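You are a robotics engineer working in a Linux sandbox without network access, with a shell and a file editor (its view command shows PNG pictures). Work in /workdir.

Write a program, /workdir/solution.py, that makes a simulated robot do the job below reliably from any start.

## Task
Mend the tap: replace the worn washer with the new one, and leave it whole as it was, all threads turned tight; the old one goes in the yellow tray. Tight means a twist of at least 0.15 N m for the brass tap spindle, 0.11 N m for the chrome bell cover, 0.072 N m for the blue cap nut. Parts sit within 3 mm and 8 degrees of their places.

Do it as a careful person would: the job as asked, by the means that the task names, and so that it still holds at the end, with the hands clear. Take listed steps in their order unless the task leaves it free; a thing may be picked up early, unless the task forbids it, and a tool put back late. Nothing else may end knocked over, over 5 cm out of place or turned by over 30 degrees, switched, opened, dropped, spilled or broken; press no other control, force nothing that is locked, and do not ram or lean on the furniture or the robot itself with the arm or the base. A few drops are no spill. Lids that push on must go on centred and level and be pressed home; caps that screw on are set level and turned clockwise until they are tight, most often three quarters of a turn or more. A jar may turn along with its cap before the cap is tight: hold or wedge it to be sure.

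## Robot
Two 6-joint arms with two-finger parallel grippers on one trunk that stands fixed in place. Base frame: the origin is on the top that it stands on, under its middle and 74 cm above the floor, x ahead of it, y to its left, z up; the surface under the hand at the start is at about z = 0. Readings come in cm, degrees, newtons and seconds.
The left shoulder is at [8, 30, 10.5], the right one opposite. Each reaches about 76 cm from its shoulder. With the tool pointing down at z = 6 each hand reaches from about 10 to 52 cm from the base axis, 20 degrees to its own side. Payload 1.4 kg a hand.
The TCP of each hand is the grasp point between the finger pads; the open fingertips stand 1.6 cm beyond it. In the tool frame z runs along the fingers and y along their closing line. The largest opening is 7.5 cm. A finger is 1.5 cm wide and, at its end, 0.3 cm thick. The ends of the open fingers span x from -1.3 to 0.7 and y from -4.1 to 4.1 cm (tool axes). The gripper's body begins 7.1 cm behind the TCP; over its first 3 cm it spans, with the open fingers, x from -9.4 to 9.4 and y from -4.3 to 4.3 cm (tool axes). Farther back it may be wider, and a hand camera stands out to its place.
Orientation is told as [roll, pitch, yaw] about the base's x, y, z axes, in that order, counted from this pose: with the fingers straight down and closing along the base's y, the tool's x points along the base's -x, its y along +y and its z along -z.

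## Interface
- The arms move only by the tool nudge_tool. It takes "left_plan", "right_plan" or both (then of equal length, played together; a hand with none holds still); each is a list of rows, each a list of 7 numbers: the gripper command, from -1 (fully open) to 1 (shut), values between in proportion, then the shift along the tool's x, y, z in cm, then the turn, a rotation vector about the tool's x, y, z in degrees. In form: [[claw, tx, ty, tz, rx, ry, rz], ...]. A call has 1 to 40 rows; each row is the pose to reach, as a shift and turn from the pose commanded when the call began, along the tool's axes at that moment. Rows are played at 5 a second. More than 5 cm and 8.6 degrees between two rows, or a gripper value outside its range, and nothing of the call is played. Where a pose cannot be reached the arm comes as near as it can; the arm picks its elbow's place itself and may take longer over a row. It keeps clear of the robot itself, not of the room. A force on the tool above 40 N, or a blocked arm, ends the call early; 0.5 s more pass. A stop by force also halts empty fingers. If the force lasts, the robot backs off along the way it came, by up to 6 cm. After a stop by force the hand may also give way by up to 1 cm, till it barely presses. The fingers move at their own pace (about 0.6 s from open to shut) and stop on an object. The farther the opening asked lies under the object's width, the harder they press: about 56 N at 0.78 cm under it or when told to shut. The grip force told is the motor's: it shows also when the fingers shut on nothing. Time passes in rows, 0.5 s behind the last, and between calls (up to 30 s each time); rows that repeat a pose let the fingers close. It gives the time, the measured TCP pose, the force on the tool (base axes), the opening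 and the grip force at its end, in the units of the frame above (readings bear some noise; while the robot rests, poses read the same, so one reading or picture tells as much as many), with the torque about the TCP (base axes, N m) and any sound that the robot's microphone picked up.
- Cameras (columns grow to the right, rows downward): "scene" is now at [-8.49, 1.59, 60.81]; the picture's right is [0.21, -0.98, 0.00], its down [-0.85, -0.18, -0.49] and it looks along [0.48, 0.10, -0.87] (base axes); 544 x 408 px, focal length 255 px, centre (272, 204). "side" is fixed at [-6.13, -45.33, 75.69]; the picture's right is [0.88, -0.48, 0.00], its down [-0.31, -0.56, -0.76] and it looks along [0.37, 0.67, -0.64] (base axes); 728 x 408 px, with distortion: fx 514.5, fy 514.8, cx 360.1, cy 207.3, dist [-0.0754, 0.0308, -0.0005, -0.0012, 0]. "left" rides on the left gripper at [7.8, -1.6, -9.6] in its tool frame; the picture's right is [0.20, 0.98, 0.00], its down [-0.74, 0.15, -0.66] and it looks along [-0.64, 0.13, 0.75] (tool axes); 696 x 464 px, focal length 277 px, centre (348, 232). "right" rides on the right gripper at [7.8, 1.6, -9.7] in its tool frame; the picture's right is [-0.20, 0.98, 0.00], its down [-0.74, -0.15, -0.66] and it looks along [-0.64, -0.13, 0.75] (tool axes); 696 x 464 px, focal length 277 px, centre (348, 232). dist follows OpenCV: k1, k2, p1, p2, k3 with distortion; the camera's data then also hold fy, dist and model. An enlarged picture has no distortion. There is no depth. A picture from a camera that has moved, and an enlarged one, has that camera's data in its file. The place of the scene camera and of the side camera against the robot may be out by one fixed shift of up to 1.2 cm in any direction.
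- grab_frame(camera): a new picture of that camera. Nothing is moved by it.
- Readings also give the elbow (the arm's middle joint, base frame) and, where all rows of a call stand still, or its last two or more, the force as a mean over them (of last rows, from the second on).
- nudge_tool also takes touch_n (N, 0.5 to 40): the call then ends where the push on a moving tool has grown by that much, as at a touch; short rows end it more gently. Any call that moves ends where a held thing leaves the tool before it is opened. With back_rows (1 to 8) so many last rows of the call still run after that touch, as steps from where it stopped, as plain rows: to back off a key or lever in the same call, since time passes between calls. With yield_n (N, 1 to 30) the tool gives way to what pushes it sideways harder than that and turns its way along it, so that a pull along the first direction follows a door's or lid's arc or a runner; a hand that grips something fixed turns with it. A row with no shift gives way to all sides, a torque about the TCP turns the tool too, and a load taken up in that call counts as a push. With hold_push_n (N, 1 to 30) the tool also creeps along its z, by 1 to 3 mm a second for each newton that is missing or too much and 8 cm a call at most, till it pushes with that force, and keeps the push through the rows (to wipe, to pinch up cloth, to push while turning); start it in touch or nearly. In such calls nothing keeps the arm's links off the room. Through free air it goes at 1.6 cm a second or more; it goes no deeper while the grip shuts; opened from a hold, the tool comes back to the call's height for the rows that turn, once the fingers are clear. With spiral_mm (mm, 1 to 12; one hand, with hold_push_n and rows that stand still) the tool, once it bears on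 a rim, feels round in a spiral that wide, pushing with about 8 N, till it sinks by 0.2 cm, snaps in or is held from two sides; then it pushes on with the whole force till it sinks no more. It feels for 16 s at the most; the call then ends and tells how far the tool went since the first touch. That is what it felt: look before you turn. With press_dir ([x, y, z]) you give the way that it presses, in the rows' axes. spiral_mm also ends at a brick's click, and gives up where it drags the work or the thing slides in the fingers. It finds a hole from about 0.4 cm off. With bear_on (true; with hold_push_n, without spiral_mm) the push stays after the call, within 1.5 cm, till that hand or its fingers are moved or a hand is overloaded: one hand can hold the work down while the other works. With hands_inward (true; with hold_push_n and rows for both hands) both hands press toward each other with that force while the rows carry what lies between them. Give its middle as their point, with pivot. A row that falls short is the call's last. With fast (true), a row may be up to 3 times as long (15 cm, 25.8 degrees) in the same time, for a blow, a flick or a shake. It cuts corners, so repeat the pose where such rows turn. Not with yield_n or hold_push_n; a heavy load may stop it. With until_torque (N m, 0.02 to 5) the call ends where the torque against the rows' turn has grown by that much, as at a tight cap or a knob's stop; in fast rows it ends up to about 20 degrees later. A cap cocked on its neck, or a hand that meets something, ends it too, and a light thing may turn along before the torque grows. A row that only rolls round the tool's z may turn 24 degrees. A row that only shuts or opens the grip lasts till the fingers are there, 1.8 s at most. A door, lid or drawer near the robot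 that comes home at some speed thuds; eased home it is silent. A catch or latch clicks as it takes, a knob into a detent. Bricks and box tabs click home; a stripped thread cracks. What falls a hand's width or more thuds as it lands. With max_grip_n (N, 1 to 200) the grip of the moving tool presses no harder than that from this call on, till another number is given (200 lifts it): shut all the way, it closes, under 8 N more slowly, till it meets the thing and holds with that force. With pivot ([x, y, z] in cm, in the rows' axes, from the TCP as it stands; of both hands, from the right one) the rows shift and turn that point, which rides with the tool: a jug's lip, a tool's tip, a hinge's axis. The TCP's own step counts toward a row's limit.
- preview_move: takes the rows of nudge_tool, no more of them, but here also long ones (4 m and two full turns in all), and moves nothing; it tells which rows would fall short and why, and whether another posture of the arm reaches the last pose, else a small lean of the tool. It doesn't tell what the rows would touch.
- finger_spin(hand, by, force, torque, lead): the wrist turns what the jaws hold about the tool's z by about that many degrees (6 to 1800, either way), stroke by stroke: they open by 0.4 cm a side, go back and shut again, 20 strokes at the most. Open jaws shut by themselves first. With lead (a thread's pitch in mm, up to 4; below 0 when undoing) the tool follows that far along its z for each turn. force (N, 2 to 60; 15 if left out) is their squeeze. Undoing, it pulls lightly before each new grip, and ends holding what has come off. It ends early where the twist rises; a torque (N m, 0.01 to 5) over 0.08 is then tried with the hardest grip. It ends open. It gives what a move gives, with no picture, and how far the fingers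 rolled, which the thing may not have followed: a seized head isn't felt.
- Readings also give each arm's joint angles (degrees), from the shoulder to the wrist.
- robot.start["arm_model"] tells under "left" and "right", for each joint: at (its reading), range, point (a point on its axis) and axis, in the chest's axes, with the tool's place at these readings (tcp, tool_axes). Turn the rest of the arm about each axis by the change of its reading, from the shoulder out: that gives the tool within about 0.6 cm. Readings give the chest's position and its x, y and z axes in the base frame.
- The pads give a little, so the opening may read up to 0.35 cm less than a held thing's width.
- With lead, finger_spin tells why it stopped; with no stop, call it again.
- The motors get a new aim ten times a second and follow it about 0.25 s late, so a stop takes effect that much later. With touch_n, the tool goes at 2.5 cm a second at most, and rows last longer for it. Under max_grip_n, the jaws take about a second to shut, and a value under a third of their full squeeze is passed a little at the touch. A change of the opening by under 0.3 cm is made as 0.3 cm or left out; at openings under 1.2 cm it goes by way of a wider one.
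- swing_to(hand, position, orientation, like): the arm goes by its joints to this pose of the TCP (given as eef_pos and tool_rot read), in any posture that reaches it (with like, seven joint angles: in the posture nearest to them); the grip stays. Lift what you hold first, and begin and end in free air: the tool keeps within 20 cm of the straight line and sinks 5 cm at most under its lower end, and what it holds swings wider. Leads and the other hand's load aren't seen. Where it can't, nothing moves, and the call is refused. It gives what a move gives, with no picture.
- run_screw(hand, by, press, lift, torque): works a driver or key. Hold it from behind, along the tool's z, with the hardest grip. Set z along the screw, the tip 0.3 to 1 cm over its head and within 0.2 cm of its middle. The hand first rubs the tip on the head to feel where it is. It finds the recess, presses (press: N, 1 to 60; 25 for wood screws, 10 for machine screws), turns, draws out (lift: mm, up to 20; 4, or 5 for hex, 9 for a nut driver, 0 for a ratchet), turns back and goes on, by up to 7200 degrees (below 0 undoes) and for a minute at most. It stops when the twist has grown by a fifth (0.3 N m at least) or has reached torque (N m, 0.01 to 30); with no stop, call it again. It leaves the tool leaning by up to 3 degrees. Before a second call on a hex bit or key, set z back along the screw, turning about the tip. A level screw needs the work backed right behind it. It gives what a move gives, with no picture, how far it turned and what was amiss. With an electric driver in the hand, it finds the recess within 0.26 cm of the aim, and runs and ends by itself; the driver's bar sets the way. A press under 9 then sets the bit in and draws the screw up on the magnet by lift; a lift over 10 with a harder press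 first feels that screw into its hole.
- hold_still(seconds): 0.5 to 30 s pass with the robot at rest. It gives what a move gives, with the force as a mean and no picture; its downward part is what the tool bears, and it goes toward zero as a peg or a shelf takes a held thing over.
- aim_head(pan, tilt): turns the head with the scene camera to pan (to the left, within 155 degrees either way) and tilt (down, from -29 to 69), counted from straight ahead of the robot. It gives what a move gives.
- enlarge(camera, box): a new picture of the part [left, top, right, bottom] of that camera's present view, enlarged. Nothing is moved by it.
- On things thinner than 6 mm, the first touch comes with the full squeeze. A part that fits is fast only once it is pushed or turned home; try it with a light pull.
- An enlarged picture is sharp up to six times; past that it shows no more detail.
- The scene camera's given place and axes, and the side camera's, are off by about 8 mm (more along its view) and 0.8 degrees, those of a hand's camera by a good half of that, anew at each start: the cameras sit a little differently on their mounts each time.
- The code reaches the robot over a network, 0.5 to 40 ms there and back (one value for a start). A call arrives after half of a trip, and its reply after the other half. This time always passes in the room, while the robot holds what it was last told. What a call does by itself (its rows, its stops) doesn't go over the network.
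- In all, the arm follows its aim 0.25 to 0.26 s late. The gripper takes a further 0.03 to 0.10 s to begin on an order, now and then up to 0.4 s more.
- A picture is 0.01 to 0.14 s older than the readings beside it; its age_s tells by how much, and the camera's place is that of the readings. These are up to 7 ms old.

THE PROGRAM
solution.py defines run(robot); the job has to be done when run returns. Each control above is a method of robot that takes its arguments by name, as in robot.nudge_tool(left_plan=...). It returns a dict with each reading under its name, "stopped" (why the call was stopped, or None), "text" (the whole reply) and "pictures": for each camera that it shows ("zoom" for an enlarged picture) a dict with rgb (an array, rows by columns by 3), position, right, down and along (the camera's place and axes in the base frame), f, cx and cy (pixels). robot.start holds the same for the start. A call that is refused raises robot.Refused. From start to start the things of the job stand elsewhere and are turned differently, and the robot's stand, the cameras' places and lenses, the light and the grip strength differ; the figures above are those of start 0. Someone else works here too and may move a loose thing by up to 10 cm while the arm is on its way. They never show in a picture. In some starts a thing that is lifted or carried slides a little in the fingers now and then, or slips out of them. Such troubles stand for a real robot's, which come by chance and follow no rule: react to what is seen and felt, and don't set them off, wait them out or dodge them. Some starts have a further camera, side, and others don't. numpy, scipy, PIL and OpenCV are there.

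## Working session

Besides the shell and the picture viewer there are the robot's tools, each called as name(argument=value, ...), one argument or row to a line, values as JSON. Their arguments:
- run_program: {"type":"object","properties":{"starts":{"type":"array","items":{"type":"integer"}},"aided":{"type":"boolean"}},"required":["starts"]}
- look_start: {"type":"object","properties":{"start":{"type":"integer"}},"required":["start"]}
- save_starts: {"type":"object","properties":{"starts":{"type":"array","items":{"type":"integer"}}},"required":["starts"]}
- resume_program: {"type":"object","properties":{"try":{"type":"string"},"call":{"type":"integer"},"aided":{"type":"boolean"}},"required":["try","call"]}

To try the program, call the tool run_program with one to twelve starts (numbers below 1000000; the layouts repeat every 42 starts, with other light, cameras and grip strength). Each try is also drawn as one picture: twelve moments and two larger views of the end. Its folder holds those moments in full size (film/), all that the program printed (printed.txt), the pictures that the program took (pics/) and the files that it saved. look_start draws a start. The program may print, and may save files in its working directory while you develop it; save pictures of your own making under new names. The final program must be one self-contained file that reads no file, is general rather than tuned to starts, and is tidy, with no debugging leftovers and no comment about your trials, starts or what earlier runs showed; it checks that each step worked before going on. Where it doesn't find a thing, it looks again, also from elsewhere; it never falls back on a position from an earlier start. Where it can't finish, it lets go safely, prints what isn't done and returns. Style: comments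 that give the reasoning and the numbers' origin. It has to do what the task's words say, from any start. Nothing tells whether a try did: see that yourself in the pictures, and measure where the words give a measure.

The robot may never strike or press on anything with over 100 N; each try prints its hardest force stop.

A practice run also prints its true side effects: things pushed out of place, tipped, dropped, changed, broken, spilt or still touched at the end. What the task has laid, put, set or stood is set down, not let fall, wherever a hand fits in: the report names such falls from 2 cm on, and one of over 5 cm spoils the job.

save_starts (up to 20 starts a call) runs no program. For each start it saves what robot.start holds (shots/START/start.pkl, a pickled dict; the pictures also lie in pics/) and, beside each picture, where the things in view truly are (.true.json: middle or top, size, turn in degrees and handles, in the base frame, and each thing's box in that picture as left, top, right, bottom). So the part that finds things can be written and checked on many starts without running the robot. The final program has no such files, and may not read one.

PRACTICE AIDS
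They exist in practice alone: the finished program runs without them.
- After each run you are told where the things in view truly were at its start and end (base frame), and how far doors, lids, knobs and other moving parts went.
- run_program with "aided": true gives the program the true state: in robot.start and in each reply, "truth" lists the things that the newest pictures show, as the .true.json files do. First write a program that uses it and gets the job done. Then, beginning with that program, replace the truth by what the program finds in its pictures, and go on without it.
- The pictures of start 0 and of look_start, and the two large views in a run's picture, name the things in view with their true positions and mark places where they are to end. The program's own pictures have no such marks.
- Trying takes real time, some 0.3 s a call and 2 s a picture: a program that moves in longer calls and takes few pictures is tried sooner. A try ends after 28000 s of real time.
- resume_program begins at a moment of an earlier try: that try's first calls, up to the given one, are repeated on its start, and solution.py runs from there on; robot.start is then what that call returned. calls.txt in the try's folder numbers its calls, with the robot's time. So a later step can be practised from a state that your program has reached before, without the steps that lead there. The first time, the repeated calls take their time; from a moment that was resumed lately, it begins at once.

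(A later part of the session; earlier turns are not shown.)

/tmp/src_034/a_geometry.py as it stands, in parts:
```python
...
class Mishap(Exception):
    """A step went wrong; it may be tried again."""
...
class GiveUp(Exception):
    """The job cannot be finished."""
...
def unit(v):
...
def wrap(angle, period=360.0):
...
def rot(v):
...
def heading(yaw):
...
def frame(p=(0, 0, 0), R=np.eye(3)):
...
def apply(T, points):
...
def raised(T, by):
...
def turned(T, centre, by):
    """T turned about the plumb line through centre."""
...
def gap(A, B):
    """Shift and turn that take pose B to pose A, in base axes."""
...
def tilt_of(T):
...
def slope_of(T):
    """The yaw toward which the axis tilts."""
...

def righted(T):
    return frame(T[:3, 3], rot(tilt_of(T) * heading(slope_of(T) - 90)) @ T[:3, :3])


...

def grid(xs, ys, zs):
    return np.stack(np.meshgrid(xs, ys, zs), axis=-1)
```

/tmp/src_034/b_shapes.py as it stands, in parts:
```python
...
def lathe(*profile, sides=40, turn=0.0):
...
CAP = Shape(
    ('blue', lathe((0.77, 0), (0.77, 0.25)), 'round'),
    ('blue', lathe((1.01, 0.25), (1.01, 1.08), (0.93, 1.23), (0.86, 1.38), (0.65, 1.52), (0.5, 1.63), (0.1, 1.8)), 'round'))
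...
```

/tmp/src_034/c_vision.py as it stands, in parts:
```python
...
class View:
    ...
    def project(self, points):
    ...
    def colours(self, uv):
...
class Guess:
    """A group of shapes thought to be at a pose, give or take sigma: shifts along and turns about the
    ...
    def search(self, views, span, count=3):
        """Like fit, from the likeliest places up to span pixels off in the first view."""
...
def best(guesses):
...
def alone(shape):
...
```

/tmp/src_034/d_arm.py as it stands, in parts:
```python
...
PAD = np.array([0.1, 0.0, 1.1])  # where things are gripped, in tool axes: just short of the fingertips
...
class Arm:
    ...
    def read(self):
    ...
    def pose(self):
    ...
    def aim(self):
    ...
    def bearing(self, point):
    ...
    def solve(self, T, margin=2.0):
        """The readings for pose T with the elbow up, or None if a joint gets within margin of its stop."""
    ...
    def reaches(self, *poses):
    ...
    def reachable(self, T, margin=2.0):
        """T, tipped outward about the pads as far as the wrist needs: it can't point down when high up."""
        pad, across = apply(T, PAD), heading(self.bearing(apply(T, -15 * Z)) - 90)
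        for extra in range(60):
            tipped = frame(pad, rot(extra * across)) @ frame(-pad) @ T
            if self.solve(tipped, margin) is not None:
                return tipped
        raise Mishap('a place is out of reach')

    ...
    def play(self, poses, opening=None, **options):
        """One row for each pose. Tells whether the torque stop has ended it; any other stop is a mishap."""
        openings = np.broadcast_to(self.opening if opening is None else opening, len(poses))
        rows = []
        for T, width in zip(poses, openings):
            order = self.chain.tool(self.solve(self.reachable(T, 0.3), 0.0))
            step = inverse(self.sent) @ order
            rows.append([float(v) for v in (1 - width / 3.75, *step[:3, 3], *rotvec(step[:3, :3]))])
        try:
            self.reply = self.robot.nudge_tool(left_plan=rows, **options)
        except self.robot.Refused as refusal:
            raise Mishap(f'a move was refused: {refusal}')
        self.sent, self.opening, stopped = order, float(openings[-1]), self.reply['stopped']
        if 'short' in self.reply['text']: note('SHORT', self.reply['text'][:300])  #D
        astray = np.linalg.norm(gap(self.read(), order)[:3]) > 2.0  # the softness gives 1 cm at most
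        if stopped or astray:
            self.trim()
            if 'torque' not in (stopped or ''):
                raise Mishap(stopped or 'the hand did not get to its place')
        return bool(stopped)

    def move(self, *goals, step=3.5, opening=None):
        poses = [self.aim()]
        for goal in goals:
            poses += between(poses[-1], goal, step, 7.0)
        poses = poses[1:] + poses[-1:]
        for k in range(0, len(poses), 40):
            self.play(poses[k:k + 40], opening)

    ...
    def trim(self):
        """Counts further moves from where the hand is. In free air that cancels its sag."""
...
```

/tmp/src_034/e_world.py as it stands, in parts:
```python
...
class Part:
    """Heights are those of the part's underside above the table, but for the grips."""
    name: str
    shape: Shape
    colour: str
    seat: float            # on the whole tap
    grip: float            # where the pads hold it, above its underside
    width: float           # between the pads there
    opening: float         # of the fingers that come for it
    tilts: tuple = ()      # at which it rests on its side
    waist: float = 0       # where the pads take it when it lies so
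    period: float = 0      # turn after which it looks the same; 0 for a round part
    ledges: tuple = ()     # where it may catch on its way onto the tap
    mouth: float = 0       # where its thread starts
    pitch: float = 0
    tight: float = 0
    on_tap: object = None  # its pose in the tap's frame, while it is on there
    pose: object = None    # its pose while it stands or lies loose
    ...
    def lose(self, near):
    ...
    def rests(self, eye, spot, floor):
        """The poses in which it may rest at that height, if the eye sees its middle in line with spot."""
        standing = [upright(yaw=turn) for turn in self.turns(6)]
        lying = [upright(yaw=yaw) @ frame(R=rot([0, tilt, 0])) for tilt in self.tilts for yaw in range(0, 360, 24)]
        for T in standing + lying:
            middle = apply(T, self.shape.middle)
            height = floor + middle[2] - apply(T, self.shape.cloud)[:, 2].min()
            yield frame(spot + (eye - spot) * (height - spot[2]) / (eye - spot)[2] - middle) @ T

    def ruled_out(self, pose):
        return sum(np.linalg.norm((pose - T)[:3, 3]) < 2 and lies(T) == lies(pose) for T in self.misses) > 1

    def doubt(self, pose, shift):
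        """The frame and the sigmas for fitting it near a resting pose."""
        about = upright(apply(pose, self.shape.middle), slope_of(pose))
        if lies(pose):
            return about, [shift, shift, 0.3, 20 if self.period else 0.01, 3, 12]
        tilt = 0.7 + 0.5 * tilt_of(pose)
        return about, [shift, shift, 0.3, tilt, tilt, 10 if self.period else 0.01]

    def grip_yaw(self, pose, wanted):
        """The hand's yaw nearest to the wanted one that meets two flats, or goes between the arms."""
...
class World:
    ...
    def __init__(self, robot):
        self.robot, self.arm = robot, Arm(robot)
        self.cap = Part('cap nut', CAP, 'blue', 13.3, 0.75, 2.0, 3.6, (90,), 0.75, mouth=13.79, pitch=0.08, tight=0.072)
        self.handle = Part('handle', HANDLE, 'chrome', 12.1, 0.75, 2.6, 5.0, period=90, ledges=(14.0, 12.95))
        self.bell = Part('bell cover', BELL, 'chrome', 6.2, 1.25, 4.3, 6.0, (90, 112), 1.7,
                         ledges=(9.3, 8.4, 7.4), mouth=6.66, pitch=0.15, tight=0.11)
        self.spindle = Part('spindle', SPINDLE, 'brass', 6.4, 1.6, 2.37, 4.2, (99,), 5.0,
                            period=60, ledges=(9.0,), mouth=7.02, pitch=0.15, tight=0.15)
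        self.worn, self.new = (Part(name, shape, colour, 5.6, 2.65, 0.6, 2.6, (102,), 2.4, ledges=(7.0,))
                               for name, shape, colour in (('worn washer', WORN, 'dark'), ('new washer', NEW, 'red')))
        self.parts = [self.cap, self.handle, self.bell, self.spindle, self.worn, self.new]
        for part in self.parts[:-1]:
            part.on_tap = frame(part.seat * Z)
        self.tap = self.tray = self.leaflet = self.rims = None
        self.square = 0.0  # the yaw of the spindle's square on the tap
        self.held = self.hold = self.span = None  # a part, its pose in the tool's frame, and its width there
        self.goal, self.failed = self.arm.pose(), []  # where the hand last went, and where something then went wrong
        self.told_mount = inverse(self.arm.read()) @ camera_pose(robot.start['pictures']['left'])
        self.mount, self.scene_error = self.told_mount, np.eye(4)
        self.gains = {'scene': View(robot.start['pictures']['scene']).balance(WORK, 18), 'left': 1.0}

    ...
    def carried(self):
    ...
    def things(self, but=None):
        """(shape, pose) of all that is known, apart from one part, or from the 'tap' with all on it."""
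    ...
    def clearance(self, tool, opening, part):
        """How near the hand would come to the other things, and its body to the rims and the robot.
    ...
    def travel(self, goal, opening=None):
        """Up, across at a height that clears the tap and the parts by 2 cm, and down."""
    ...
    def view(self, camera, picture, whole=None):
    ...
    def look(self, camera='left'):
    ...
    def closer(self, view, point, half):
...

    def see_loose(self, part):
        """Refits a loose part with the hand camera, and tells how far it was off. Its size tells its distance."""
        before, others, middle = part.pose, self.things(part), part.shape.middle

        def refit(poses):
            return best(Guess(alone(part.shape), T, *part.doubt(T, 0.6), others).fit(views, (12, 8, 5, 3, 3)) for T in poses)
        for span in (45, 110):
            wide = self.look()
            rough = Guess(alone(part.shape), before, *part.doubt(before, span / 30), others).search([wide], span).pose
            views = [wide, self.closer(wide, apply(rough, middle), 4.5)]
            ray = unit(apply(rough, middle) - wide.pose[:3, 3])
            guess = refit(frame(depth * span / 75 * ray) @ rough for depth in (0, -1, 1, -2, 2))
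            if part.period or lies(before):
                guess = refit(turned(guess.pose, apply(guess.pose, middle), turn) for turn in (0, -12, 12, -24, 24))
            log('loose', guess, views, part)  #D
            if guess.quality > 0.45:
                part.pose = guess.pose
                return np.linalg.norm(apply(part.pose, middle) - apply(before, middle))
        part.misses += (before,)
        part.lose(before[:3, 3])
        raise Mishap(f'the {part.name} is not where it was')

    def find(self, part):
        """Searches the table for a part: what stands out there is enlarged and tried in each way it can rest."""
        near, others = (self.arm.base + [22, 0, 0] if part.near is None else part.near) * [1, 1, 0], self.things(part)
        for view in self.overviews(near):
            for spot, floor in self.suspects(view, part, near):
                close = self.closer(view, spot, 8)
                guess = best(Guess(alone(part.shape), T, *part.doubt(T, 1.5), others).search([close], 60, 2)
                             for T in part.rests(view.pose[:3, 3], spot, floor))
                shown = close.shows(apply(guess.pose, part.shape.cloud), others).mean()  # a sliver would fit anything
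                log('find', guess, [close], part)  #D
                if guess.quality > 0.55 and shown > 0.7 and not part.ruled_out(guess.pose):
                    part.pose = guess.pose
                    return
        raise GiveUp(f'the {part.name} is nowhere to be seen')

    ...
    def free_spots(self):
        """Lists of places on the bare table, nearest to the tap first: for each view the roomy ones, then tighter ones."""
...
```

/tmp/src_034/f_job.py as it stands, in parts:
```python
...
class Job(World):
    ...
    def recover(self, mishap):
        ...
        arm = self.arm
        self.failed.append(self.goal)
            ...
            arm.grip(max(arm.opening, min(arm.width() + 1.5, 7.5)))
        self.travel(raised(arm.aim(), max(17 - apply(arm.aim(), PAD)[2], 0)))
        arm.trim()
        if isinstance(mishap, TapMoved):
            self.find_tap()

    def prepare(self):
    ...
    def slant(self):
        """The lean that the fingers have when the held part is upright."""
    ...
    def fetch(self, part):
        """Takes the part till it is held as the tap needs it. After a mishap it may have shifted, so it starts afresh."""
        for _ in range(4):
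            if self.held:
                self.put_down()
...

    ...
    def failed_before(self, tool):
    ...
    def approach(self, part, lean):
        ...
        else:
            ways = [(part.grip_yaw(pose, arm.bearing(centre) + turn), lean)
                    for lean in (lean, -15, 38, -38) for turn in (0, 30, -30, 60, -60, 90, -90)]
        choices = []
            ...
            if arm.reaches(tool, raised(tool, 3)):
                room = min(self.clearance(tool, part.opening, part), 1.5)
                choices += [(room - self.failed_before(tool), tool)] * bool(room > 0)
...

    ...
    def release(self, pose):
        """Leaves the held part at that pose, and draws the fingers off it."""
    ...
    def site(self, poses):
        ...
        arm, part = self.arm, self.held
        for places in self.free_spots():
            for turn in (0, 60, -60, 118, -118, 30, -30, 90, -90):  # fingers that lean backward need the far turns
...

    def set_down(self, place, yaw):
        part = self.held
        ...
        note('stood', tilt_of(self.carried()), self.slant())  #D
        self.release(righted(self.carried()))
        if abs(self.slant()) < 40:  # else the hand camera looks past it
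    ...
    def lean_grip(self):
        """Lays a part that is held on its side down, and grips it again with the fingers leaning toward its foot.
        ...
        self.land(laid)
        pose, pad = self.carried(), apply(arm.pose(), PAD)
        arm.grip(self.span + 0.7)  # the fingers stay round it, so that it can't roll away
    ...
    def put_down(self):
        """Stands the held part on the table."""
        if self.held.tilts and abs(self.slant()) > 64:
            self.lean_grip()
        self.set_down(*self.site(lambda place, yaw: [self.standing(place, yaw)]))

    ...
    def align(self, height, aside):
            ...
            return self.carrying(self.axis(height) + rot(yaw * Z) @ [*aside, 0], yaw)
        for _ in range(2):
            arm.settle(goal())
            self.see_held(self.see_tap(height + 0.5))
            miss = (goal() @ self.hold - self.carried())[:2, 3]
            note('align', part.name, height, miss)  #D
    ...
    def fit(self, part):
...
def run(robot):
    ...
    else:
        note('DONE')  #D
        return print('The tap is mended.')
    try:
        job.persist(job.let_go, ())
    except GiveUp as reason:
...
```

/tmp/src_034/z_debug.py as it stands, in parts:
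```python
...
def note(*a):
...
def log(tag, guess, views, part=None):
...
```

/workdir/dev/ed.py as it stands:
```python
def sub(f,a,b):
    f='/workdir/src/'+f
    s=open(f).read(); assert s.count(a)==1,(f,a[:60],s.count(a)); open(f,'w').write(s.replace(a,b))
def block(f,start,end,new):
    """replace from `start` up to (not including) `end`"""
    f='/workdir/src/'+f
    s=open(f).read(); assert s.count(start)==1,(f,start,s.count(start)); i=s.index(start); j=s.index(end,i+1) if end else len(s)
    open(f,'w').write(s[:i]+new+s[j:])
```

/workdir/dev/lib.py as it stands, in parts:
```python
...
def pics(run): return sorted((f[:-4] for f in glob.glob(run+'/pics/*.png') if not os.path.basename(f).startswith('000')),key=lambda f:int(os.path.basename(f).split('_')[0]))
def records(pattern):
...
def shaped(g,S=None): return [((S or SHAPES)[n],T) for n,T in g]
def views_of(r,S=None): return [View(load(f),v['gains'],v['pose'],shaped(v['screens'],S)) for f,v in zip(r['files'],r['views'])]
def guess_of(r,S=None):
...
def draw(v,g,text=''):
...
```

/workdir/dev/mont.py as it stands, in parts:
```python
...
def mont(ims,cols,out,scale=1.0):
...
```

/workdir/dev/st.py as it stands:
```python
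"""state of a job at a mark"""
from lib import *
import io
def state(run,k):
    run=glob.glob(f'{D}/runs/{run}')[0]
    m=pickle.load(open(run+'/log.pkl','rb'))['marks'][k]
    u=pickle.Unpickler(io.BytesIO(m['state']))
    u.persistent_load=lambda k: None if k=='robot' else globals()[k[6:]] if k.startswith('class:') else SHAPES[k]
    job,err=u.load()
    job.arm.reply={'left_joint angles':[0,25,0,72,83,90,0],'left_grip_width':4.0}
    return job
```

```bash
cd /workdir && cat > /tmp/e1.py <<'E'
import sys; sys.path.insert(0,'dev')
from ed import *
block('a_geometry.py','def righted(T):','def grid(','''def tipped(T, centre, by, toward):
    """T tipped about centre, its top going toward that yaw."""
    return frame(centre, rot(by * heading(toward + 90))) @ frame(-centre) @ T


def lies(T):
    return 45 < tilt_of(T) < 150


def inverted(T):
    return tilt_of(T) >= 150


''')
sub('d_arm.py','''        pad, across = apply(T, PAD), heading(self.bearing(apply(T, -15 * Z)) - 90)
        for extra in range(60):
            tipped = frame(pad, rot(extra * across)) @ frame(-pad) @ T
            if self.solve(tipped, margin) is not None:
                return tipped
''','''        for extra in range(60):
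            leaning = tipped(T, apply(T, PAD), -extra, self.bearing(apply(T, -15 * Z)))
            if self.solve(leaning, margin) is not None:
                return leaning
''')
block('d_arm.py',"        if 'short' in self.reply['text']: note",'    def move(self','''        if 'short' in self.reply['text']: note('SHORT', self.reply['text'][250:900])  #D
        astray = np.linalg.norm(gap(self.read(), order)[:3]) > 2.0  # the softness gives 1 cm at most
        if stopped or 'short' in self.reply['text']:  # the robot's aim is then where the hand has got to
            self.trim()
        if (stopped or astray) and 'torque' not in (stopped or ''):
            raise Mishap(stopped or 'the hand did not get to its place')
        return bool(stopped)

''')
sub('e_world.py',"tilts: tuple = ()      # at which it rests on its side","tilts: tuple = ()      # at which it rests on its side or its head")
sub('e_world.py',"for tilt in self.tilts for yaw in range(0, 360, 24)]\n        for T in standing + lying:","for tilt in self.tilts\n                 for yaw in range(0, 360, 24 if tilt < 180 else 360)]\n        for T in standing + lying:")
sub('e_world.py','''    def ruled_out(self''','''    def settled(self, pose):
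        """The rest into which it tips, about its lowest point, when it is let go in that pose."""
        points, by = apply(pose, self.shape.cloud), min(np.subtract((0, *self.tilts), tilt_of(pose)), key=abs)
        return tipped(pose, points[np.argmin(points[:, 2])], by, slope_of(pose))

    def ruled_out(self''')
sub('e_world.py',"tilt = 0.7 + 0.5 * tilt_of(pose)","tilt = 0.7 + 0.5 * abs(wrap(tilt_of(pose), 180))")
sub('e_world.py',"3.6, (90,), 0.75, mouth=13.79, pitch=0.08, tight=0.072)","3.6, (90, 180), 0.75,\n                        mouth=13.79, pitch=0.08, tight=0.072)")
sub('e_world.py',"6.0, (90, 112), 1.7,","6.0, (90, 112, 180), 1.7,")
block('e_world.py','    def see_loose(self, part):','    def find(self, part):','''    def see_loose(self, part):
        """Refits a loose part with the hand camera, and tells how far it was off. Its size tells its distance."""
        before, others, middle = part.pose, self.things(part), part.shape.middle

        def refit(poses, turns=(0,)):
            poses = [turned(T, apply(T, middle), turn) for T in poses for turn in turns]
            return best(Guess(alone(part.shape), T, *part.doubt(T, 0.6), others).fit(views, (12, 8, 5, 3, 3)) for T in poses)
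        for span in (45, 110):
            wide = self.look()
            rough = Guess(alone(part.shape), before, *part.doubt(before, span / 30), others).search([wide], span).pose
            views = [wide, self.closer(wide, apply(rough, middle), 4.5)]
            ray = unit(apply(rough, middle) - wide.pose[:3, 3])
            turns = (0, -12, 12, -24, 24) if part.period or lies(before) else (0,)
            guess = refit([refit(frame(depth * span / 75 * ray) @ rough for depth in (0, -1, 1, -2, 2)).pose], turns)
            if guess.quality < 0.5:  # it may be propped up on a rim or on the plate's edge
                propped = [tipped(guess.pose, apply(guess.pose, middle), 18, toward) for toward in range(0, 360, 60)]
                propped = refit([refit(propped, turns[::2]).pose], turns)
                guess = propped if propped.quality > guess.quality + 0.1 else guess
            log('loose', guess, views, part)  #D
            if guess.quality > 0.45:
                part.pose = guess.pose
                if part is self.cap and not lies(part.pose) and self.shows_bore(views[1]) != inverted(part.pose):
                    part.pose = tipped(part.pose, apply(part.pose, middle), 180, 0)
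                return np.linalg.norm(apply(part.pose, middle) - apply(before, middle))
        part.misses += (before,)
        part.lose(before[:3, 3])
        raise Mishap(f'the {part.name} is not where it was')

    def shows_bore(self, view):
        """On its head the cap nut has much the same outline. But its bore is a third as bright as its face."""
        face = apply(self.cap.pose, CAP.middle) + lathe(*[(r, 0.8) for r in np.linspace(0.05, 0.6, 12)])
        darkest, usual = np.percentile(view.colours(view.project(face))[..., 2], [10, 75])
        note('bore', darkest / usual)  #D
        return darkest < 0.52 * usual

''')
sub('f_job.py','''        self.travel(raised(arm.aim(), max(17 - apply(arm.aim(), PAD)[2], 0)))
        arm.trim()
''','''        try:
            self.travel(raised(arm.aim(), max(17 - apply(arm.aim(), PAD)[2], 0)))
        finally:
            arm.trim()
''')
sub('f_job.py',"        for _ in range(4):\n            if self.held:","        for _ in range(5):\n            if self.held:")
sub('f_job.py','''            ways = [(part.grip_yaw(pose, arm.bearing(centre) + turn), lean)
                    for lean in (lean, -15, 38, -38) for turn in (0, 30, -30, 60, -60, 90, -90)]''','''            leans = (34, -34, lean) if inverted(pose) else (lean, -15, 38, -38)  # leaning far, it can be laid over
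            ways = [(part.grip_yaw(pose, arm.bearing(centre) + turn), lean)
                    for lean in leans for turn in (0, 30, -30, 60, -60, 90, -90)]''')
sub('f_job.py',"room = min(self.clearance(tool, part.opening, part), 1.5)","room = min(1.5, *(self.clearance(raised(tool, up), part.opening, part) for up in (0, 2, 4)))")
block('f_job.py','        for places in self.free_spots():','    def set_down(','''        turns = [side * turn for turn in (0, 60, 118, 30, 90, 104, 75, 130) for side in (1, -1)][1:]
        for k, places in enumerate(self.free_spots()):
            room = max(1.8 - 0.25 * k, 0.9)  # less and less is asked for
            for turn in turns:  # fingers that lean backward need the far ones
                for place in places:
                    yaw = arm.bearing(place) + turn
                    if all(not self.failed_before(T) and self.clearance(T, part.opening + 1, part) > room
                           and arm.reaches(T, raised(T, 3)) for T in poses(place, yaw)):
                        note('site', part.name, place, turn, k)  #D
                        return place, yaw
        raise GiveUp(f'there is no room for the {part.name}')

''')
sub('f_job.py',"self.release(righted(self.carried()))","self.release(part.settled(self.carried()))")
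sub('f_job.py',"pose, pad = self.carried(), apply(arm.pose(), PAD)","pose, pad = part.settled(self.carried()), apply(arm.pose(), PAD)")
sub('f_job.py','''        if self.held.tilts and abs(self.slant()) > 64:
            self.lean_grip()
''','''        for _ in range(2):
            if self.held.tilts and abs(self.slant()) > 64:
                self.lean_grip()
''')
sub('f_job.py','''        note('DONE')  #D
        return print('The tap is mended.')
''','''        note('DONE')  #D
        print('The tap is mended.')
        return
''')
E
python3 /tmp/e1.py && grep -n "righted" -r src; grep -n "loose handle\|find handle\|MARK" runs/034_start6/out.txt | cut -c1-150 | head -24
```

```text
1:   0.0 MARK 0 look the things over 
17:  22.3 MARK 1 take off the cap nut 
36: 164.7 MARK 2 take off the handle 
43: 180.3 MARK 3 mishap injected drop
45: 182.7 find handle q 0.17 [-0.15 -0.45 -0.    0.   -0.   -1.19]
46: 182.7 find handle q 0.18 [ 0.46  0.18  0.01  0.    0.   -0.84]
47: 182.7 find handle q 0.15 [-0.92 -0.14 -0.01 -0.   -0.    0.09]
48: 182.7 find handle q 0.25 [-0.01 -0.22 -0.   -0.01  0.    2.61]
49: 182.7 find handle q 0.34 [-0.19  0.48 -0.01 -0.    0.   -0.21]
51: 182.7 find handle q 0.54 [ 0.2   0.25  0.   -0.01  0.    1.32]
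52: 182.7 find handle q 0.03 [-0.24 -0.15  0.01 -0.    0.    0.9 ]
53: 182.7 find handle q 0.42 [ 0.84  0.22  0.04 -0.    0.   -0.02]
54: 182.7 find handle q 0.17 [-0.61  0.67 -0.03  0.01  0.01 -1.13]
55: 182.7 find handle q 0.06 [-0.2   0.14 -0.01 -0.   -0.   -0.32]
57: 194.7 find handle q 0.64 [ 0.23  0.42  0.01  0.   -0.01  0.95]
60: 202.4 loose handle q 0.31 [-0.03  0.03 -0.02 -0.01  0.01 -0.08]
61: 202.4 loose handle q 0.35 [ 0.   -0.   -0.   -0.    0.01  0.03]
62: 202.4 MARK 4 mishap the handle is not where it was
66: 212.1 find handle q 0.69 [ 0.01  0.29  0.    0.01 -0.01  0.9 ]
69: 222.1 loose handle q 0.31 [-0.   -0.01 -0.03  0.   -0.    0.02]
70: 222.1 loose handle q 0.31 [ 0.01 -0.02  0.01  0.   -0.01 -0.9 ]
71: 222.1 MARK 5 mishap the handle is not where it was
75: 233.1 find handle q 0.65 [-0.19  0.3  -0.    0.   -0.01  0.79]
76: 233.1 find handle q 0.21 [ 0.36  0.41  0.01 -0.    0.    0.92]
```

```bash
cd /workdir && cat > dev/loose.py <<'E'
"""replays see_loose on logged pictures: loose.py RUN PART T..."""
from st import *
import lib
run,name=sys.argv[1:3]; R=records(run); ims=[]
job=state(run,2); part=[p for p in job.parts if p.name.startswith(name)][0]
def log(tag,g,views,part=None): ims.append(draw(views[-1],g,f'{g.quality:.2f} tilt {tilt_of(g.pose):.0f} z {apply(g.pose,part.shape.middle)[2]:.1f}'))
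lib.log=log
for t in map(float,sys.argv[3:]):
    rs=[r for r in R if r['tag']=='loose' and abs(r['t']-t)<0.3]
    prev=[r for r in R if r['tag'] in('find','loose') and r['t']<t-0.5 and r['q']>0.55 and r['part']==part.name][-1]
    part.pose=guess_of(prev).pose; it=iter([v for r in (rs*2) for v in views_of(r)])
    job.look=lambda: next(it); job.closer=lambda *a: next(it); job.things=lambda but=None: shaped(rs[0]['others'])
    t0=time.time()
    try: print(job.see_loose(part), tilt_of(part.pose), time.time()-t0)
    except Mishap as e: print(e, time.time()-t0)
mont(ims,3,D+'/v/a.png',0.7)
E
python3 dev/loose.py 034_start2 cap 168.9 833.4 1041.9; grep "loose cap" runs/034_start2/out.txt | head -2;  python3 dev/loose.py 034_start6 handle 202.4 222.1
```

```text
0.9190404106289474 179.95645026764956 0.45743417739868164
0.43262742282589367 179.884003305654 0.456418514251709
0.42517873873302503 0.11242628106351463 0.44613122940063477
 169.2 loose cap nut q 0.73 [ 0.04 -0.08  0.08 -0.02 -0.01  0.  ]
 197.6 loose cap nut q 0.76 [-0.02  0.   -0.19  0.    0.08 -0.  ]
the handle is not where it was 5.333789825439453
the handle is not where it was 5.4572367668151855
```

View /workdir/v/a.png

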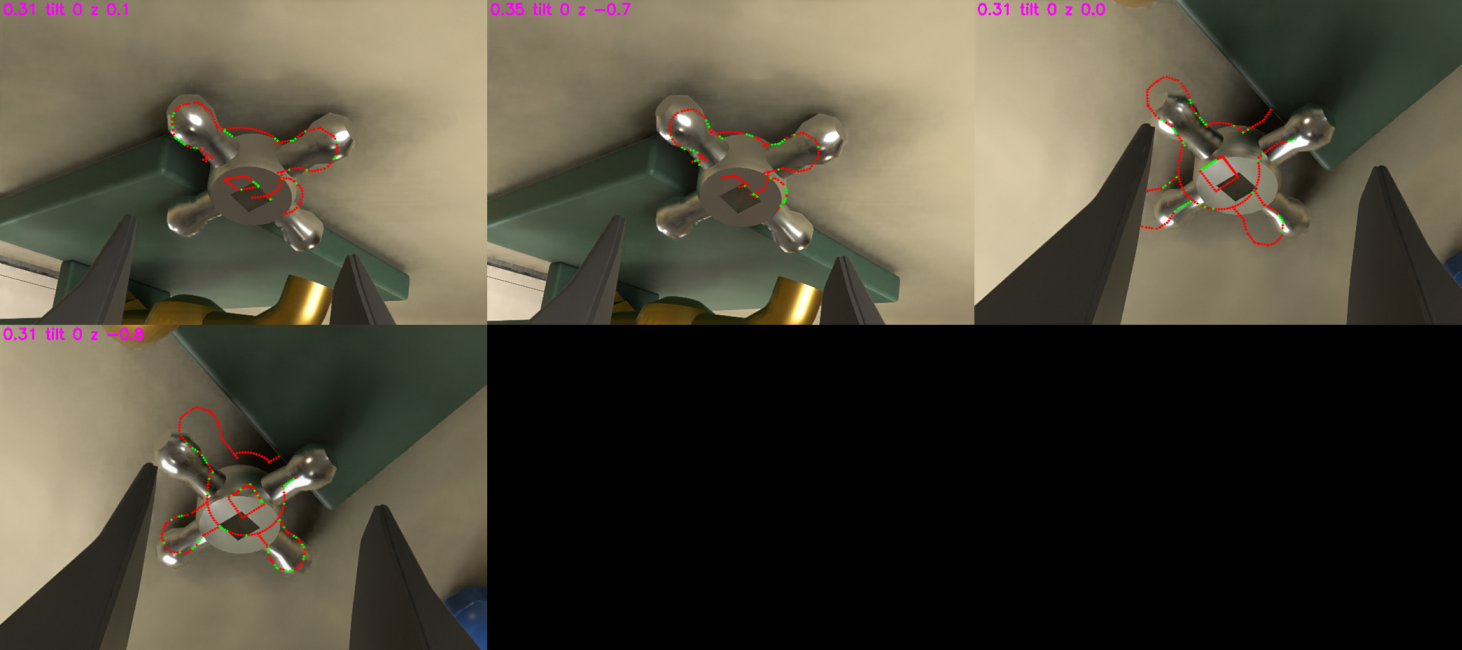

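```bash
cd /workdir && cat > /tmp/e2.py <<'E'
import sys; sys.path.insert(0,'dev')
from ed import *
block('e_world.py','    def see_loose(self, part):',"            log('loose', guess","""    def see_loose(self, part):
        \"\"\"Refits a loose part with the hand camera, and tells how far it was off. Its size tells its distance.\"\"\"
        before, others, middle = part.pose, self.things(part), part.shape.middle
        turns = (0, -12, 12, -24, 24) if part.period or lies(before) else (0,)
        propped = [raised(tipped(before, apply(before, middle), 18, toward), 0.8) for toward in range(0, 360, 45)]

        def guesses(poses, shift):
            return [Guess(alone(part.shape), T, *part.doubt(T, shift), others) for T in poses]

        def refit(rough):
            ray = unit(apply(rough, middle) - wide.pose[:3, 3])
            poses = [frame(depth * span / 75 * ray) @ rough for depth in (0, -1, 1, -2, 2)]
            T = best(g.fit(views, (12, 8, 5, 3, 3)) for g in guesses(poses, 0.6)).pose
            return best(g.fit(views, (12, 8, 5, 3, 3)) for g in guesses([turned(T, apply(T, middle), by) for by in turns], 0.6))
        for span in (45, 110):
            wide = self.look()
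            rough = guesses([before], span / 30)[0].search([wide], span).pose
            views = [wide, self.closer(wide, apply(rough, middle), 4.5)]
            guess = refit(rough)
            if guess.quality < 0.55:  # it may be propped up on a rim or on the plate's edge
                ranked = sorted((g.search([wide], span) for g in guesses(propped, span / 30)), key=lambda g: -g.quality)
                other = best(refit(g.pose) for g in ranked[:3])
                guess = other if other.quality > guess.quality + 0.1 else guess
""")
E
python3 /tmp/e2.py;  python3 dev/loose.py 034_start6 handle 202.4 222.1
```

```text
0.864841689608867 21.985458890009518 4.896969318389893
0.8820423009587622 22.554043640519946 4.667946100234985
```

View /workdir/v/a.png

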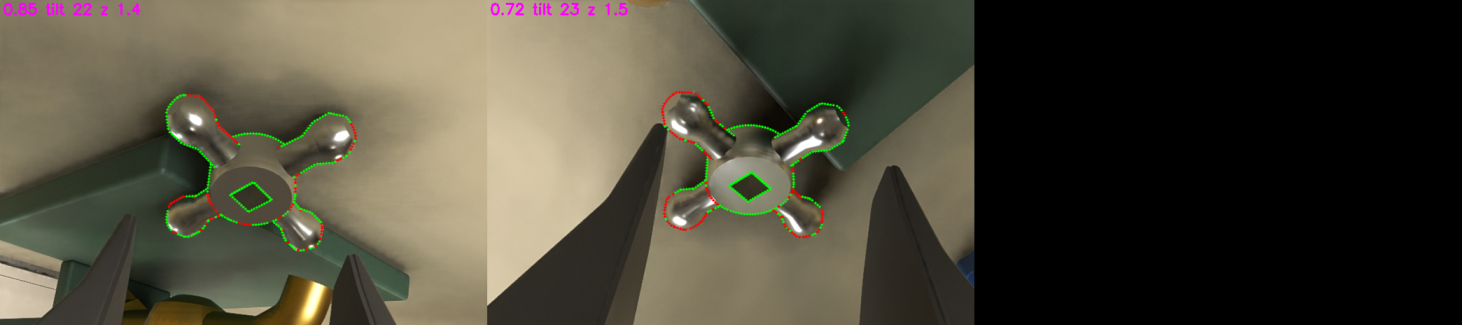

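```bash
cd /workdir && python3 dev/build.py final
```

```text
1625 lines
```

run_program(
  starts=[50,54,60,108],
)

```text
start 50: the program ran to its end; ended at 893 s after 541 calls; force stops 0; side effects: none; picture: runs/035_start50/film.png
truly, at the start (base frame, cm): tap in its holder middle [25.7, -3.1, 3.6], turned -128.0 degrees; new washer middle [30.9, 26.6, 2.2], turned -90.0 degrees; chrome cross handle middle [25.8, -3.2, 12.7], turned -128.0 degrees; chrome bell cover middle [25.8, -3.2, 8.6], turned -128.0 degrees; blue cap nut middle [25.8, -3.2, 14.2], turned -128.0 degrees; canilla scrap top [40.1, -22.7, 0.4], turned -116.0 degrees; grey parts tray middle [37.9, 31.5, 0.9], turned -90.0 degrees; yellow tray middle [40.1, -22.7, 0.9], turned -116.0 degrees; tap leaflet middle [62.7, 0.2, 13.3], turned -91.0 degrees
truly, at the end (base frame, cm): tap in its holder middle [25.7, -3.1, 3.6], turned -128.0 degrees; new washer middle [25.7, -3.2, 7.3], turned -142.0 degrees; chrome cross handle middle [25.8, -3.2, 12.7], turned -129.0 degrees; brass tap spindle middle [25.8, -3.2, 10.2], turned -37.0 degrees; chrome bell cover middle [25.8, -3.2, 8.6], turned -33.0 degrees; blue cap nut middle [25.8, -3.2, 14.2], turned -57.0 degrees; worn washer middle [39.8, -22.2, 2.1], turned -126.0 degrees; canilla scrap top [40.1, -22.8, 0.4], turned -116.0 degrees; grey parts tray middle [37.9, 31.5, 0.9], turned -90.0 degrees; yellow tray middle [40.1, -22.8, 0.9], turned -116.0 degrees
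The tap is mended.

start 54: the program ran to its end; ended at 935 s after 563 calls; force stops 0; side effects: none; picture: runs/035_start54/film.png
truly, at the start (base frame, cm): tap in its holder middle [21.2, 10.9, 3.6], turned -106.0 degrees; new washer middle [26.9, 33.3, 2.2], turned -90.0 degrees; chrome cross handle middle [21.3, 10.9, 12.7], turned -106.0 degrees; chrome bell cover middle [21.3, 10.9, 8.6], turned -106.0 degrees; blue cap nut middle [21.3, 10.9, 14.2], turned -106.0 degrees; canilla scrap top [31.9, -7.0, 0.4], turned -102.0 degrees; grey parts tray middle [34.0, 38.2, 0.9], turned -90.0 degrees; tap leaflet middle [58.5, 14.5, 13.3], turned -90.0 degrees; yellow tray middle [31.9, -7.0, 0.9], turned -102.0 degrees
truly, at the end (base frame, cm): tap in its holder middle [21.2, 10.9, 3.6], turned -105.0 degrees; new washer middle [21.4, 10.9, 7.3], turned 145.0 degrees; chrome cross handle middle [21.3, 10.9, 12.7], turned -19.0 degrees; brass tap spindle middle [21.3, 10.9, 10.2], turned -108.0 degrees; chrome bell cover middle [21.3, 10.9, 8.6], turned -93.0 degrees; blue cap nut middle [21.3, 10.9, 14.2], turned -31.0 degrees; worn washer middle [31.7, -6.6, 2.1], turned -108.0 degrees; canilla scrap top [31.9, -7.0, 0.4], turned -102.0 degrees; grey parts tray middle [34.0, 38.2, 0.9], turned -90.0 degrees; tap leaflet middle [58.5, 14.5, 13.3], turned -90.0 degrees; yellow tray middle [31.9, -7.0, 0.9], turned -102.0 degrees
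Trying again: the handle is not where it was.
The tap is mended.

start 60: the program ran to its end; ended at 886 s after 529 calls; force stops 0; side effects: none; picture: runs/035_start60/film.png
truly, at the start (base frame, cm): tap in its holder middle [31.0, 14.9, 3.6], turned -94.0 degrees; new washer middle [20.2, 40.1, 2.2], turned -86.0 degrees; chrome cross handle middle [31.1, 14.8, 12.7], turned -94.0 degrees; chrome bell cover middle [31.1, 14.8, 8.6], turned -94.0 degrees; blue cap nut middle [31.1, 14.8, 14.2], turned -94.0 degrees; canilla scrap top [25.6, -0.6, 0.4], turned -91.0 degrees; tap leaflet middle [52.8, 14.0, 13.3], turned -93.0 degrees; grey parts tray middle [26.9, 45.6, 0.9], turned -86.0 degrees; yellow tray middle [25.6, -0.6, 0.9], turned -91.0 degrees
truly, at the end (base frame, cm): tap in its holder middle [31.0, 14.9, 3.6], turned -94.0 degrees; new washer middle [31.2, 14.8, 7.3], turned 116.0 degrees; chrome cross handle middle [31.1, 14.8, 12.7], turned -94.0 degrees; brass tap spindle middle [31.1, 14.8, 10.2], turned -3.0 degrees; chrome bell cover middle [31.1, 14.8, 8.6], turned -4.0 degrees; blue cap nut middle [31.1, 14.8, 14.2], turned -35.0 degrees; worn washer middle [25.1, 0.0, 2.1], turned -120.0 degrees; canilla scrap top [25.6, -0.6, 0.4], turned -91.0 degrees; grey parts tray middle [26.9, 45.6, 0.9], turned -86.0 degrees; tap leaflet middle [52.8, 14.0, 13.3], turned -93.0 degrees; yellow tray middle [25.6, -0.6, 0.9], turned -91.0 degrees
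The tap is mended.

start 108: the program ran to its end; ended at 884 s after 534 calls; force stops 0; side effects: none; picture: runs/035_start108/film.png
truly, at the start (base frame, cm): tap in its holder middle [27.9, 9.9, 3.6], turned -102.0 degrees; new washer middle [26.1, 28.3, 2.2], turned -93.0 degrees; chrome cross handle middle [28.0, 9.9, 12.7], turned -102.0 degrees; chrome bell cover middle [28.0, 9.9, 8.6], turned -102.0 degrees; blue cap nut middle [28.0, 9.9, 14.2], turned -102.0 degrees; canilla scrap top [37.2, -13.8, 0.4], turned -105.0 degrees; grey parts tray middle [33.4, 33.0, 0.9], turned -93.0 degrees; yellow tray middle [37.2, -13.8, 0.9], turned -105.0 degrees; tap leaflet middle [58.4, 7.4, 13.3], turned -91.0 degrees
truly, at the end (base frame, cm): tap in its holder middle [27.9, 9.9, 3.6], turned -102.0 degrees; new washer middle [28.0, 9.9, 7.3], turned 133.0 degrees; chrome cross handle middle [28.0, 9.9, 12.7], turned -104.0 degrees; brass tap spindle middle [28.0, 9.9, 10.2], turned -104.0 degrees; chrome bell cover middle [28.0, 9.9, 8.6], turned -11.0 degrees; blue cap nut middle [28.0, 9.9, 14.2], turned -37.0 degrees; worn washer middle [36.5, -12.9, 2.1], turned -113.0 degrees; canilla scrap top [37.2, -13.8, 0.4], turned -105.0 degrees; grey parts tray middle [33.4, 33.0, 0.9], turned -93.0 degrees; yellow tray middle [37.2, -13.8, 0.9], turned -105.0 degrees; tap leaflet middle [58.4, 7.4, 13.3], turned -91.0 degrees
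The tap is mended.
```

View /workdir/runs/035_start54/film.png

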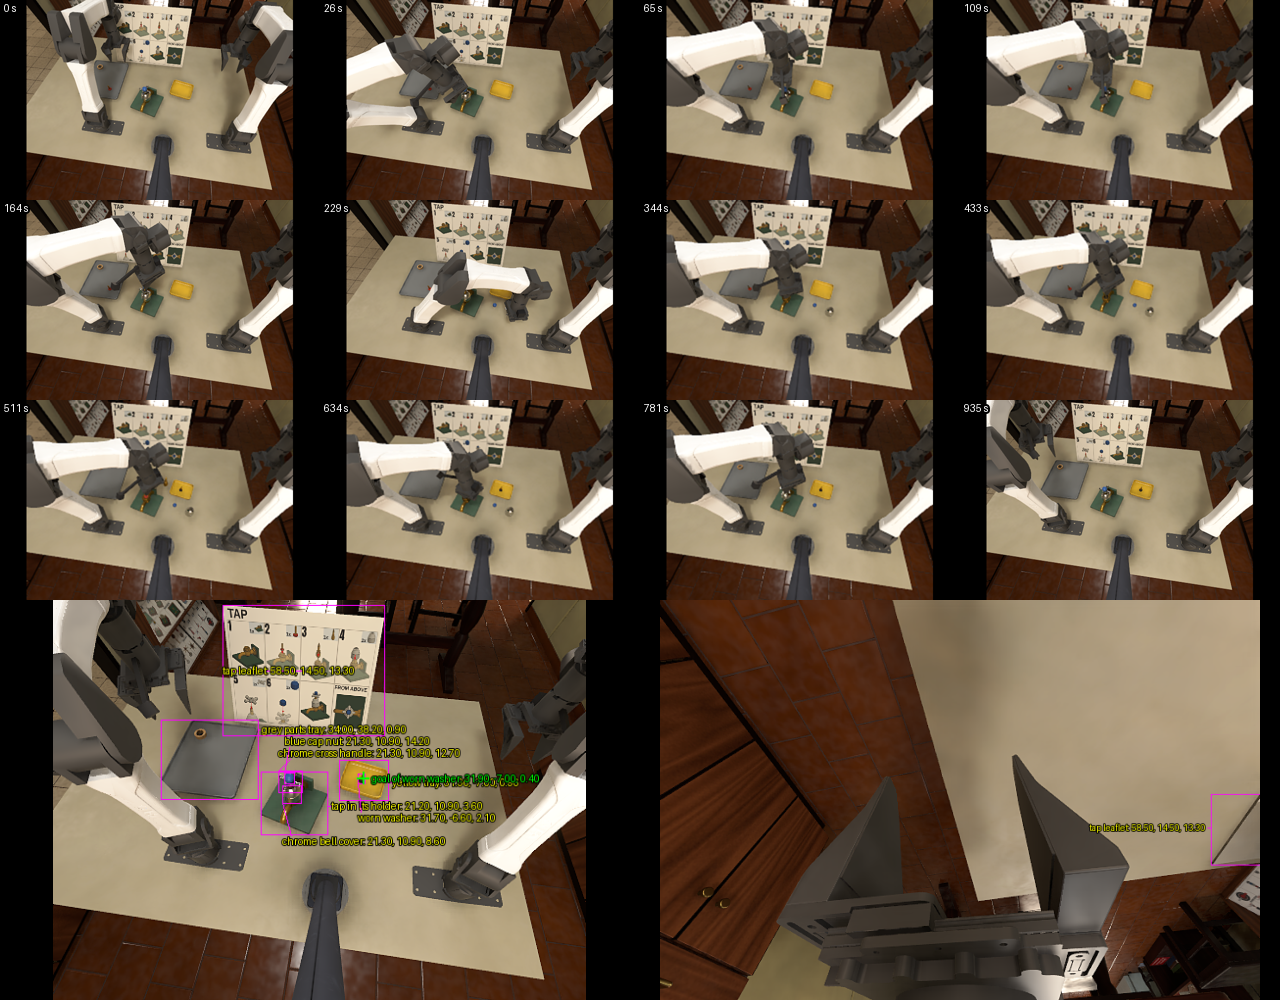

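```bash
cd /workdir; ls runs/035_start54 runs/035_start54/film
```

```text
runs/035_start54:
calls.txt
film
film.png
pics
printed.txt
solution.py

runs/035_start54/film:
00_0s.png
01_26s.png
02_65s.png
03_109s.png
04_164s.png
05_229s.png
06_344s.png
07_433s.png
08_511s.png
09_634s.png
10_781s.png
11_935s.png
```

```bash
cd /workdir && grep -n "grab_frame\|enlarge" runs/035_start54/calls.txt | awk '{print $1,$2,$4,$5}' | tr '\n' ';' | cut -c1-2500; ls runs/035_start54/pics/*.png | wc -l
```

```text
1:1 0.1 grab_frame ;2:2 0.1 enlarge ;3:3 0.3 enlarge ;4:4 1.3 grab_frame ;7:7 11.8 grab_frame ;8:8 11.8 enlarge ;10:10 15.7 grab_frame ;12:12 20.7 grab_frame ;14:14 24.1 grab_frame ;15:15 25.1 grab_frame ;16:16 25.1 enlarge ;17:17 25.1 enlarge ;18:18 25.4 grab_frame ;19:19 25.4 enlarge ;20:20 25.5 grab_frame ;21:21 25.6 enlarge ;22:22 26.0 grab_frame ;24:24 30.6 grab_frame ;25:25 30.7 enlarge ;26:26 31.2 enlarge ;28:28 37.6 grab_frame ;29:29 37.8 enlarge ;85:85 163.6 grab_frame ;86:86 163.6 enlarge ;88:88 167.0 grab_frame ;89:89 167.0 enlarge ;97:97 174.9 grab_frame ;98:98 175.0 enlarge ;100:100 178.4 grab_frame ;101:101 178.6 enlarge ;109:109 187.8 grab_frame ;110:110 187.8 enlarge ;112:112 191.9 grab_frame ;113:113 192.0 enlarge ;121:121 200.3 grab_frame ;122:122 200.5 enlarge ;123:123 205.0 grab_frame ;124:124 205.2 enlarge ;127:127 213.3 grab_frame ;128:128 213.3 enlarge ;129:129 213.8 enlarge ;131:131 220.1 grab_frame ;132:132 220.3 enlarge ;139:139 229.0 grab_frame ;140:140 229.0 enlarge ;143:143 239.1 grab_frame ;144:144 239.1 enlarge ;153:153 248.4 grab_frame ;154:154 248.6 enlarge ;156:156 254.6 grab_frame ;157:157 254.8 enlarge ;191:191 325.1 grab_frame ;192:192 325.1 enlarge ;194:194 329.3 grab_frame ;195:195 329.4 enlarge ;203:203 337.2 grab_frame ;204:204 337.4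 enlarge ;206:206 341.6 grab_frame ;207:207 341.7 enlarge ;250:250 433.0 grab_frame ;251:251 433.0 enlarge ;253:253 436.0 grab_frame ;254:254 436.1 enlarge ;263:263 445.8 grab_frame ;264:264 445.9 enlarge ;266:266 449.3 grab_frame ;267:267 449.4 enlarge ;275:275 458.7 grab_frame ;276:276 458.7 enlarge ;278:278 461.6 grab_frame ;280:280 463.6 grab_frame ;281:281 463.6 enlarge ;289:289 471.5 grab_frame ;290:290 471.6 enlarge ;292:292 477.5 grab_frame ;293:293 477.6 enlarge ;300:300 486.5 grab_frame ;301:301 486.5 enlarge ;303:303 491.9 grab_frame ;304:304 492.1 enlarge ;309:309 496.7 grab_frame ;310:310 496.8 enlarge ;314:314 500.5 grab_frame ;315:315 500.7 enlarge ;324:324 515.9 grab_frame ;325:325 516.1 enlarge ;329:329 519.8 grab_frame ;330:330 520.0 enlarge ;339:339 536.3 grab_frame ;340:340 536.4 enlarge ;342:342 539.4 grab_frame ;343:343 539.5 enlarge ;350:350 548.4 grab_frame ;351:351 548.4 enlarge ;353:353 551.6 grab_frame ;354:354 551.8 enlarge ;359:359 557.0 grab_frame ;360:360 557.2 enlarge ;397:397 648.9 grab_frame ;398:398 649.1 enlarge ;400:400 653.1 grab_frame ;401:401 653.3 enlarge ;408:408 661.7 grab_frame ;409:409 661.7 enlarge ;411:411 665.6 grab_frame ;412:412 665.8 enl
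141
```

```bash
cd /workdir && python3 - <<'E'
import sys; sys.path.insert(0,'dev')
from lib import *
run='runs/035_start54'; P=pics(run)
calls=[l.split() for l in open(run+'/calls.txt') if l[0].isdigit() and ('grab_frame' in l or 'enlarge' in l)]
ims=[]
for c,f in zip(calls,P):
    if 191<float(c[1])<221:
        im=cv2.imread(f+'.png'); im=cv2.resize(im,(696,464)); cv2.putText(im,c[1],(4,30),0,1,(255,0,255),2); ims.append(im)
mont(ims,4,'v/a.png',0.5)
E
```

```text
(no output)
```

View /workdir/v/a.png

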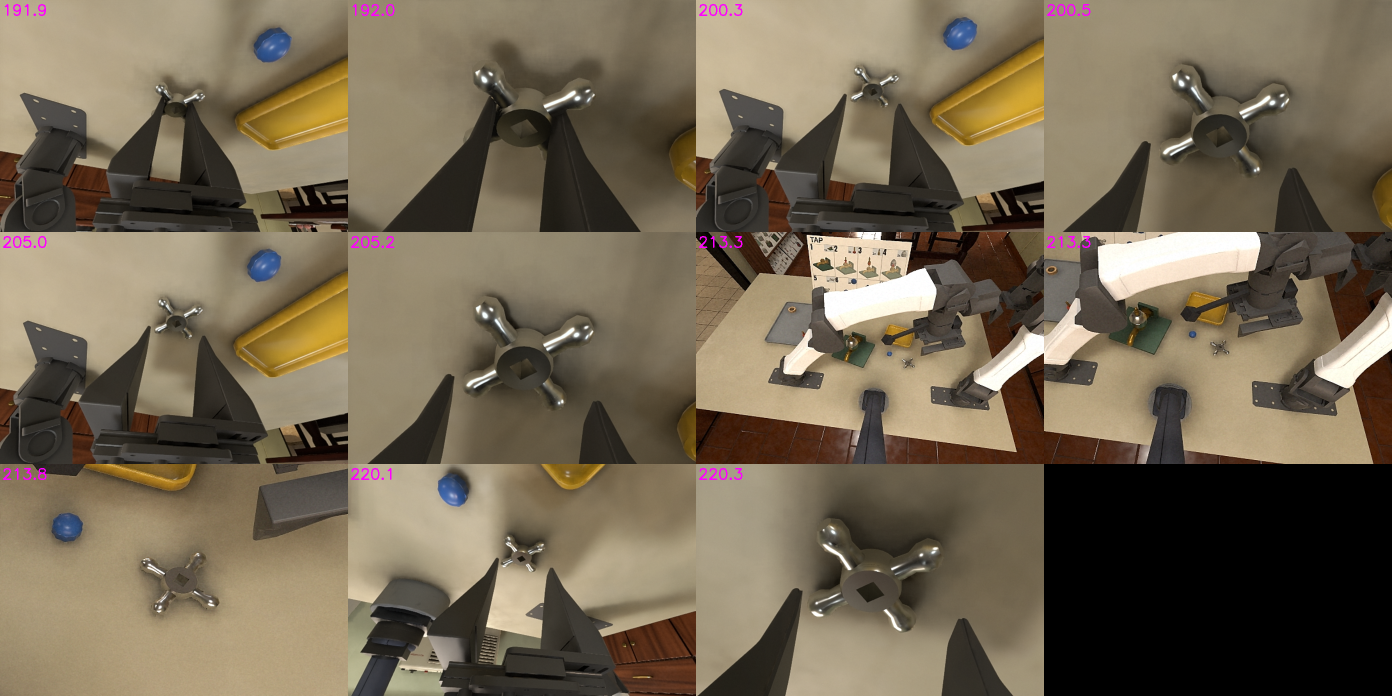

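```bash
cd /workdir && cp solution.py /tmp/final_035.py && python3 dev/build.py && cat dev/sum.py
```

```text
1767 lines
"""sum.py RUNGLOB : short account of runs"""
import sys,glob,re
for run in sorted(glob.glob('/workdir/runs/'+sys.argv[1])):
    try: L=open(run+'/out.txt').read().splitlines()
    except OSError: continue
    print('==',run.split('/')[-1],L[-1])
    for l in L:
        if re.search(r'mishap|GAVE|CRASH|SOUND|SHORT|DONE'+('|'+sys.argv[2] if len(sys.argv)>2 else ''),l) or ('STOP' in l and 'torque' not in l): print('  ',l[:190])
```

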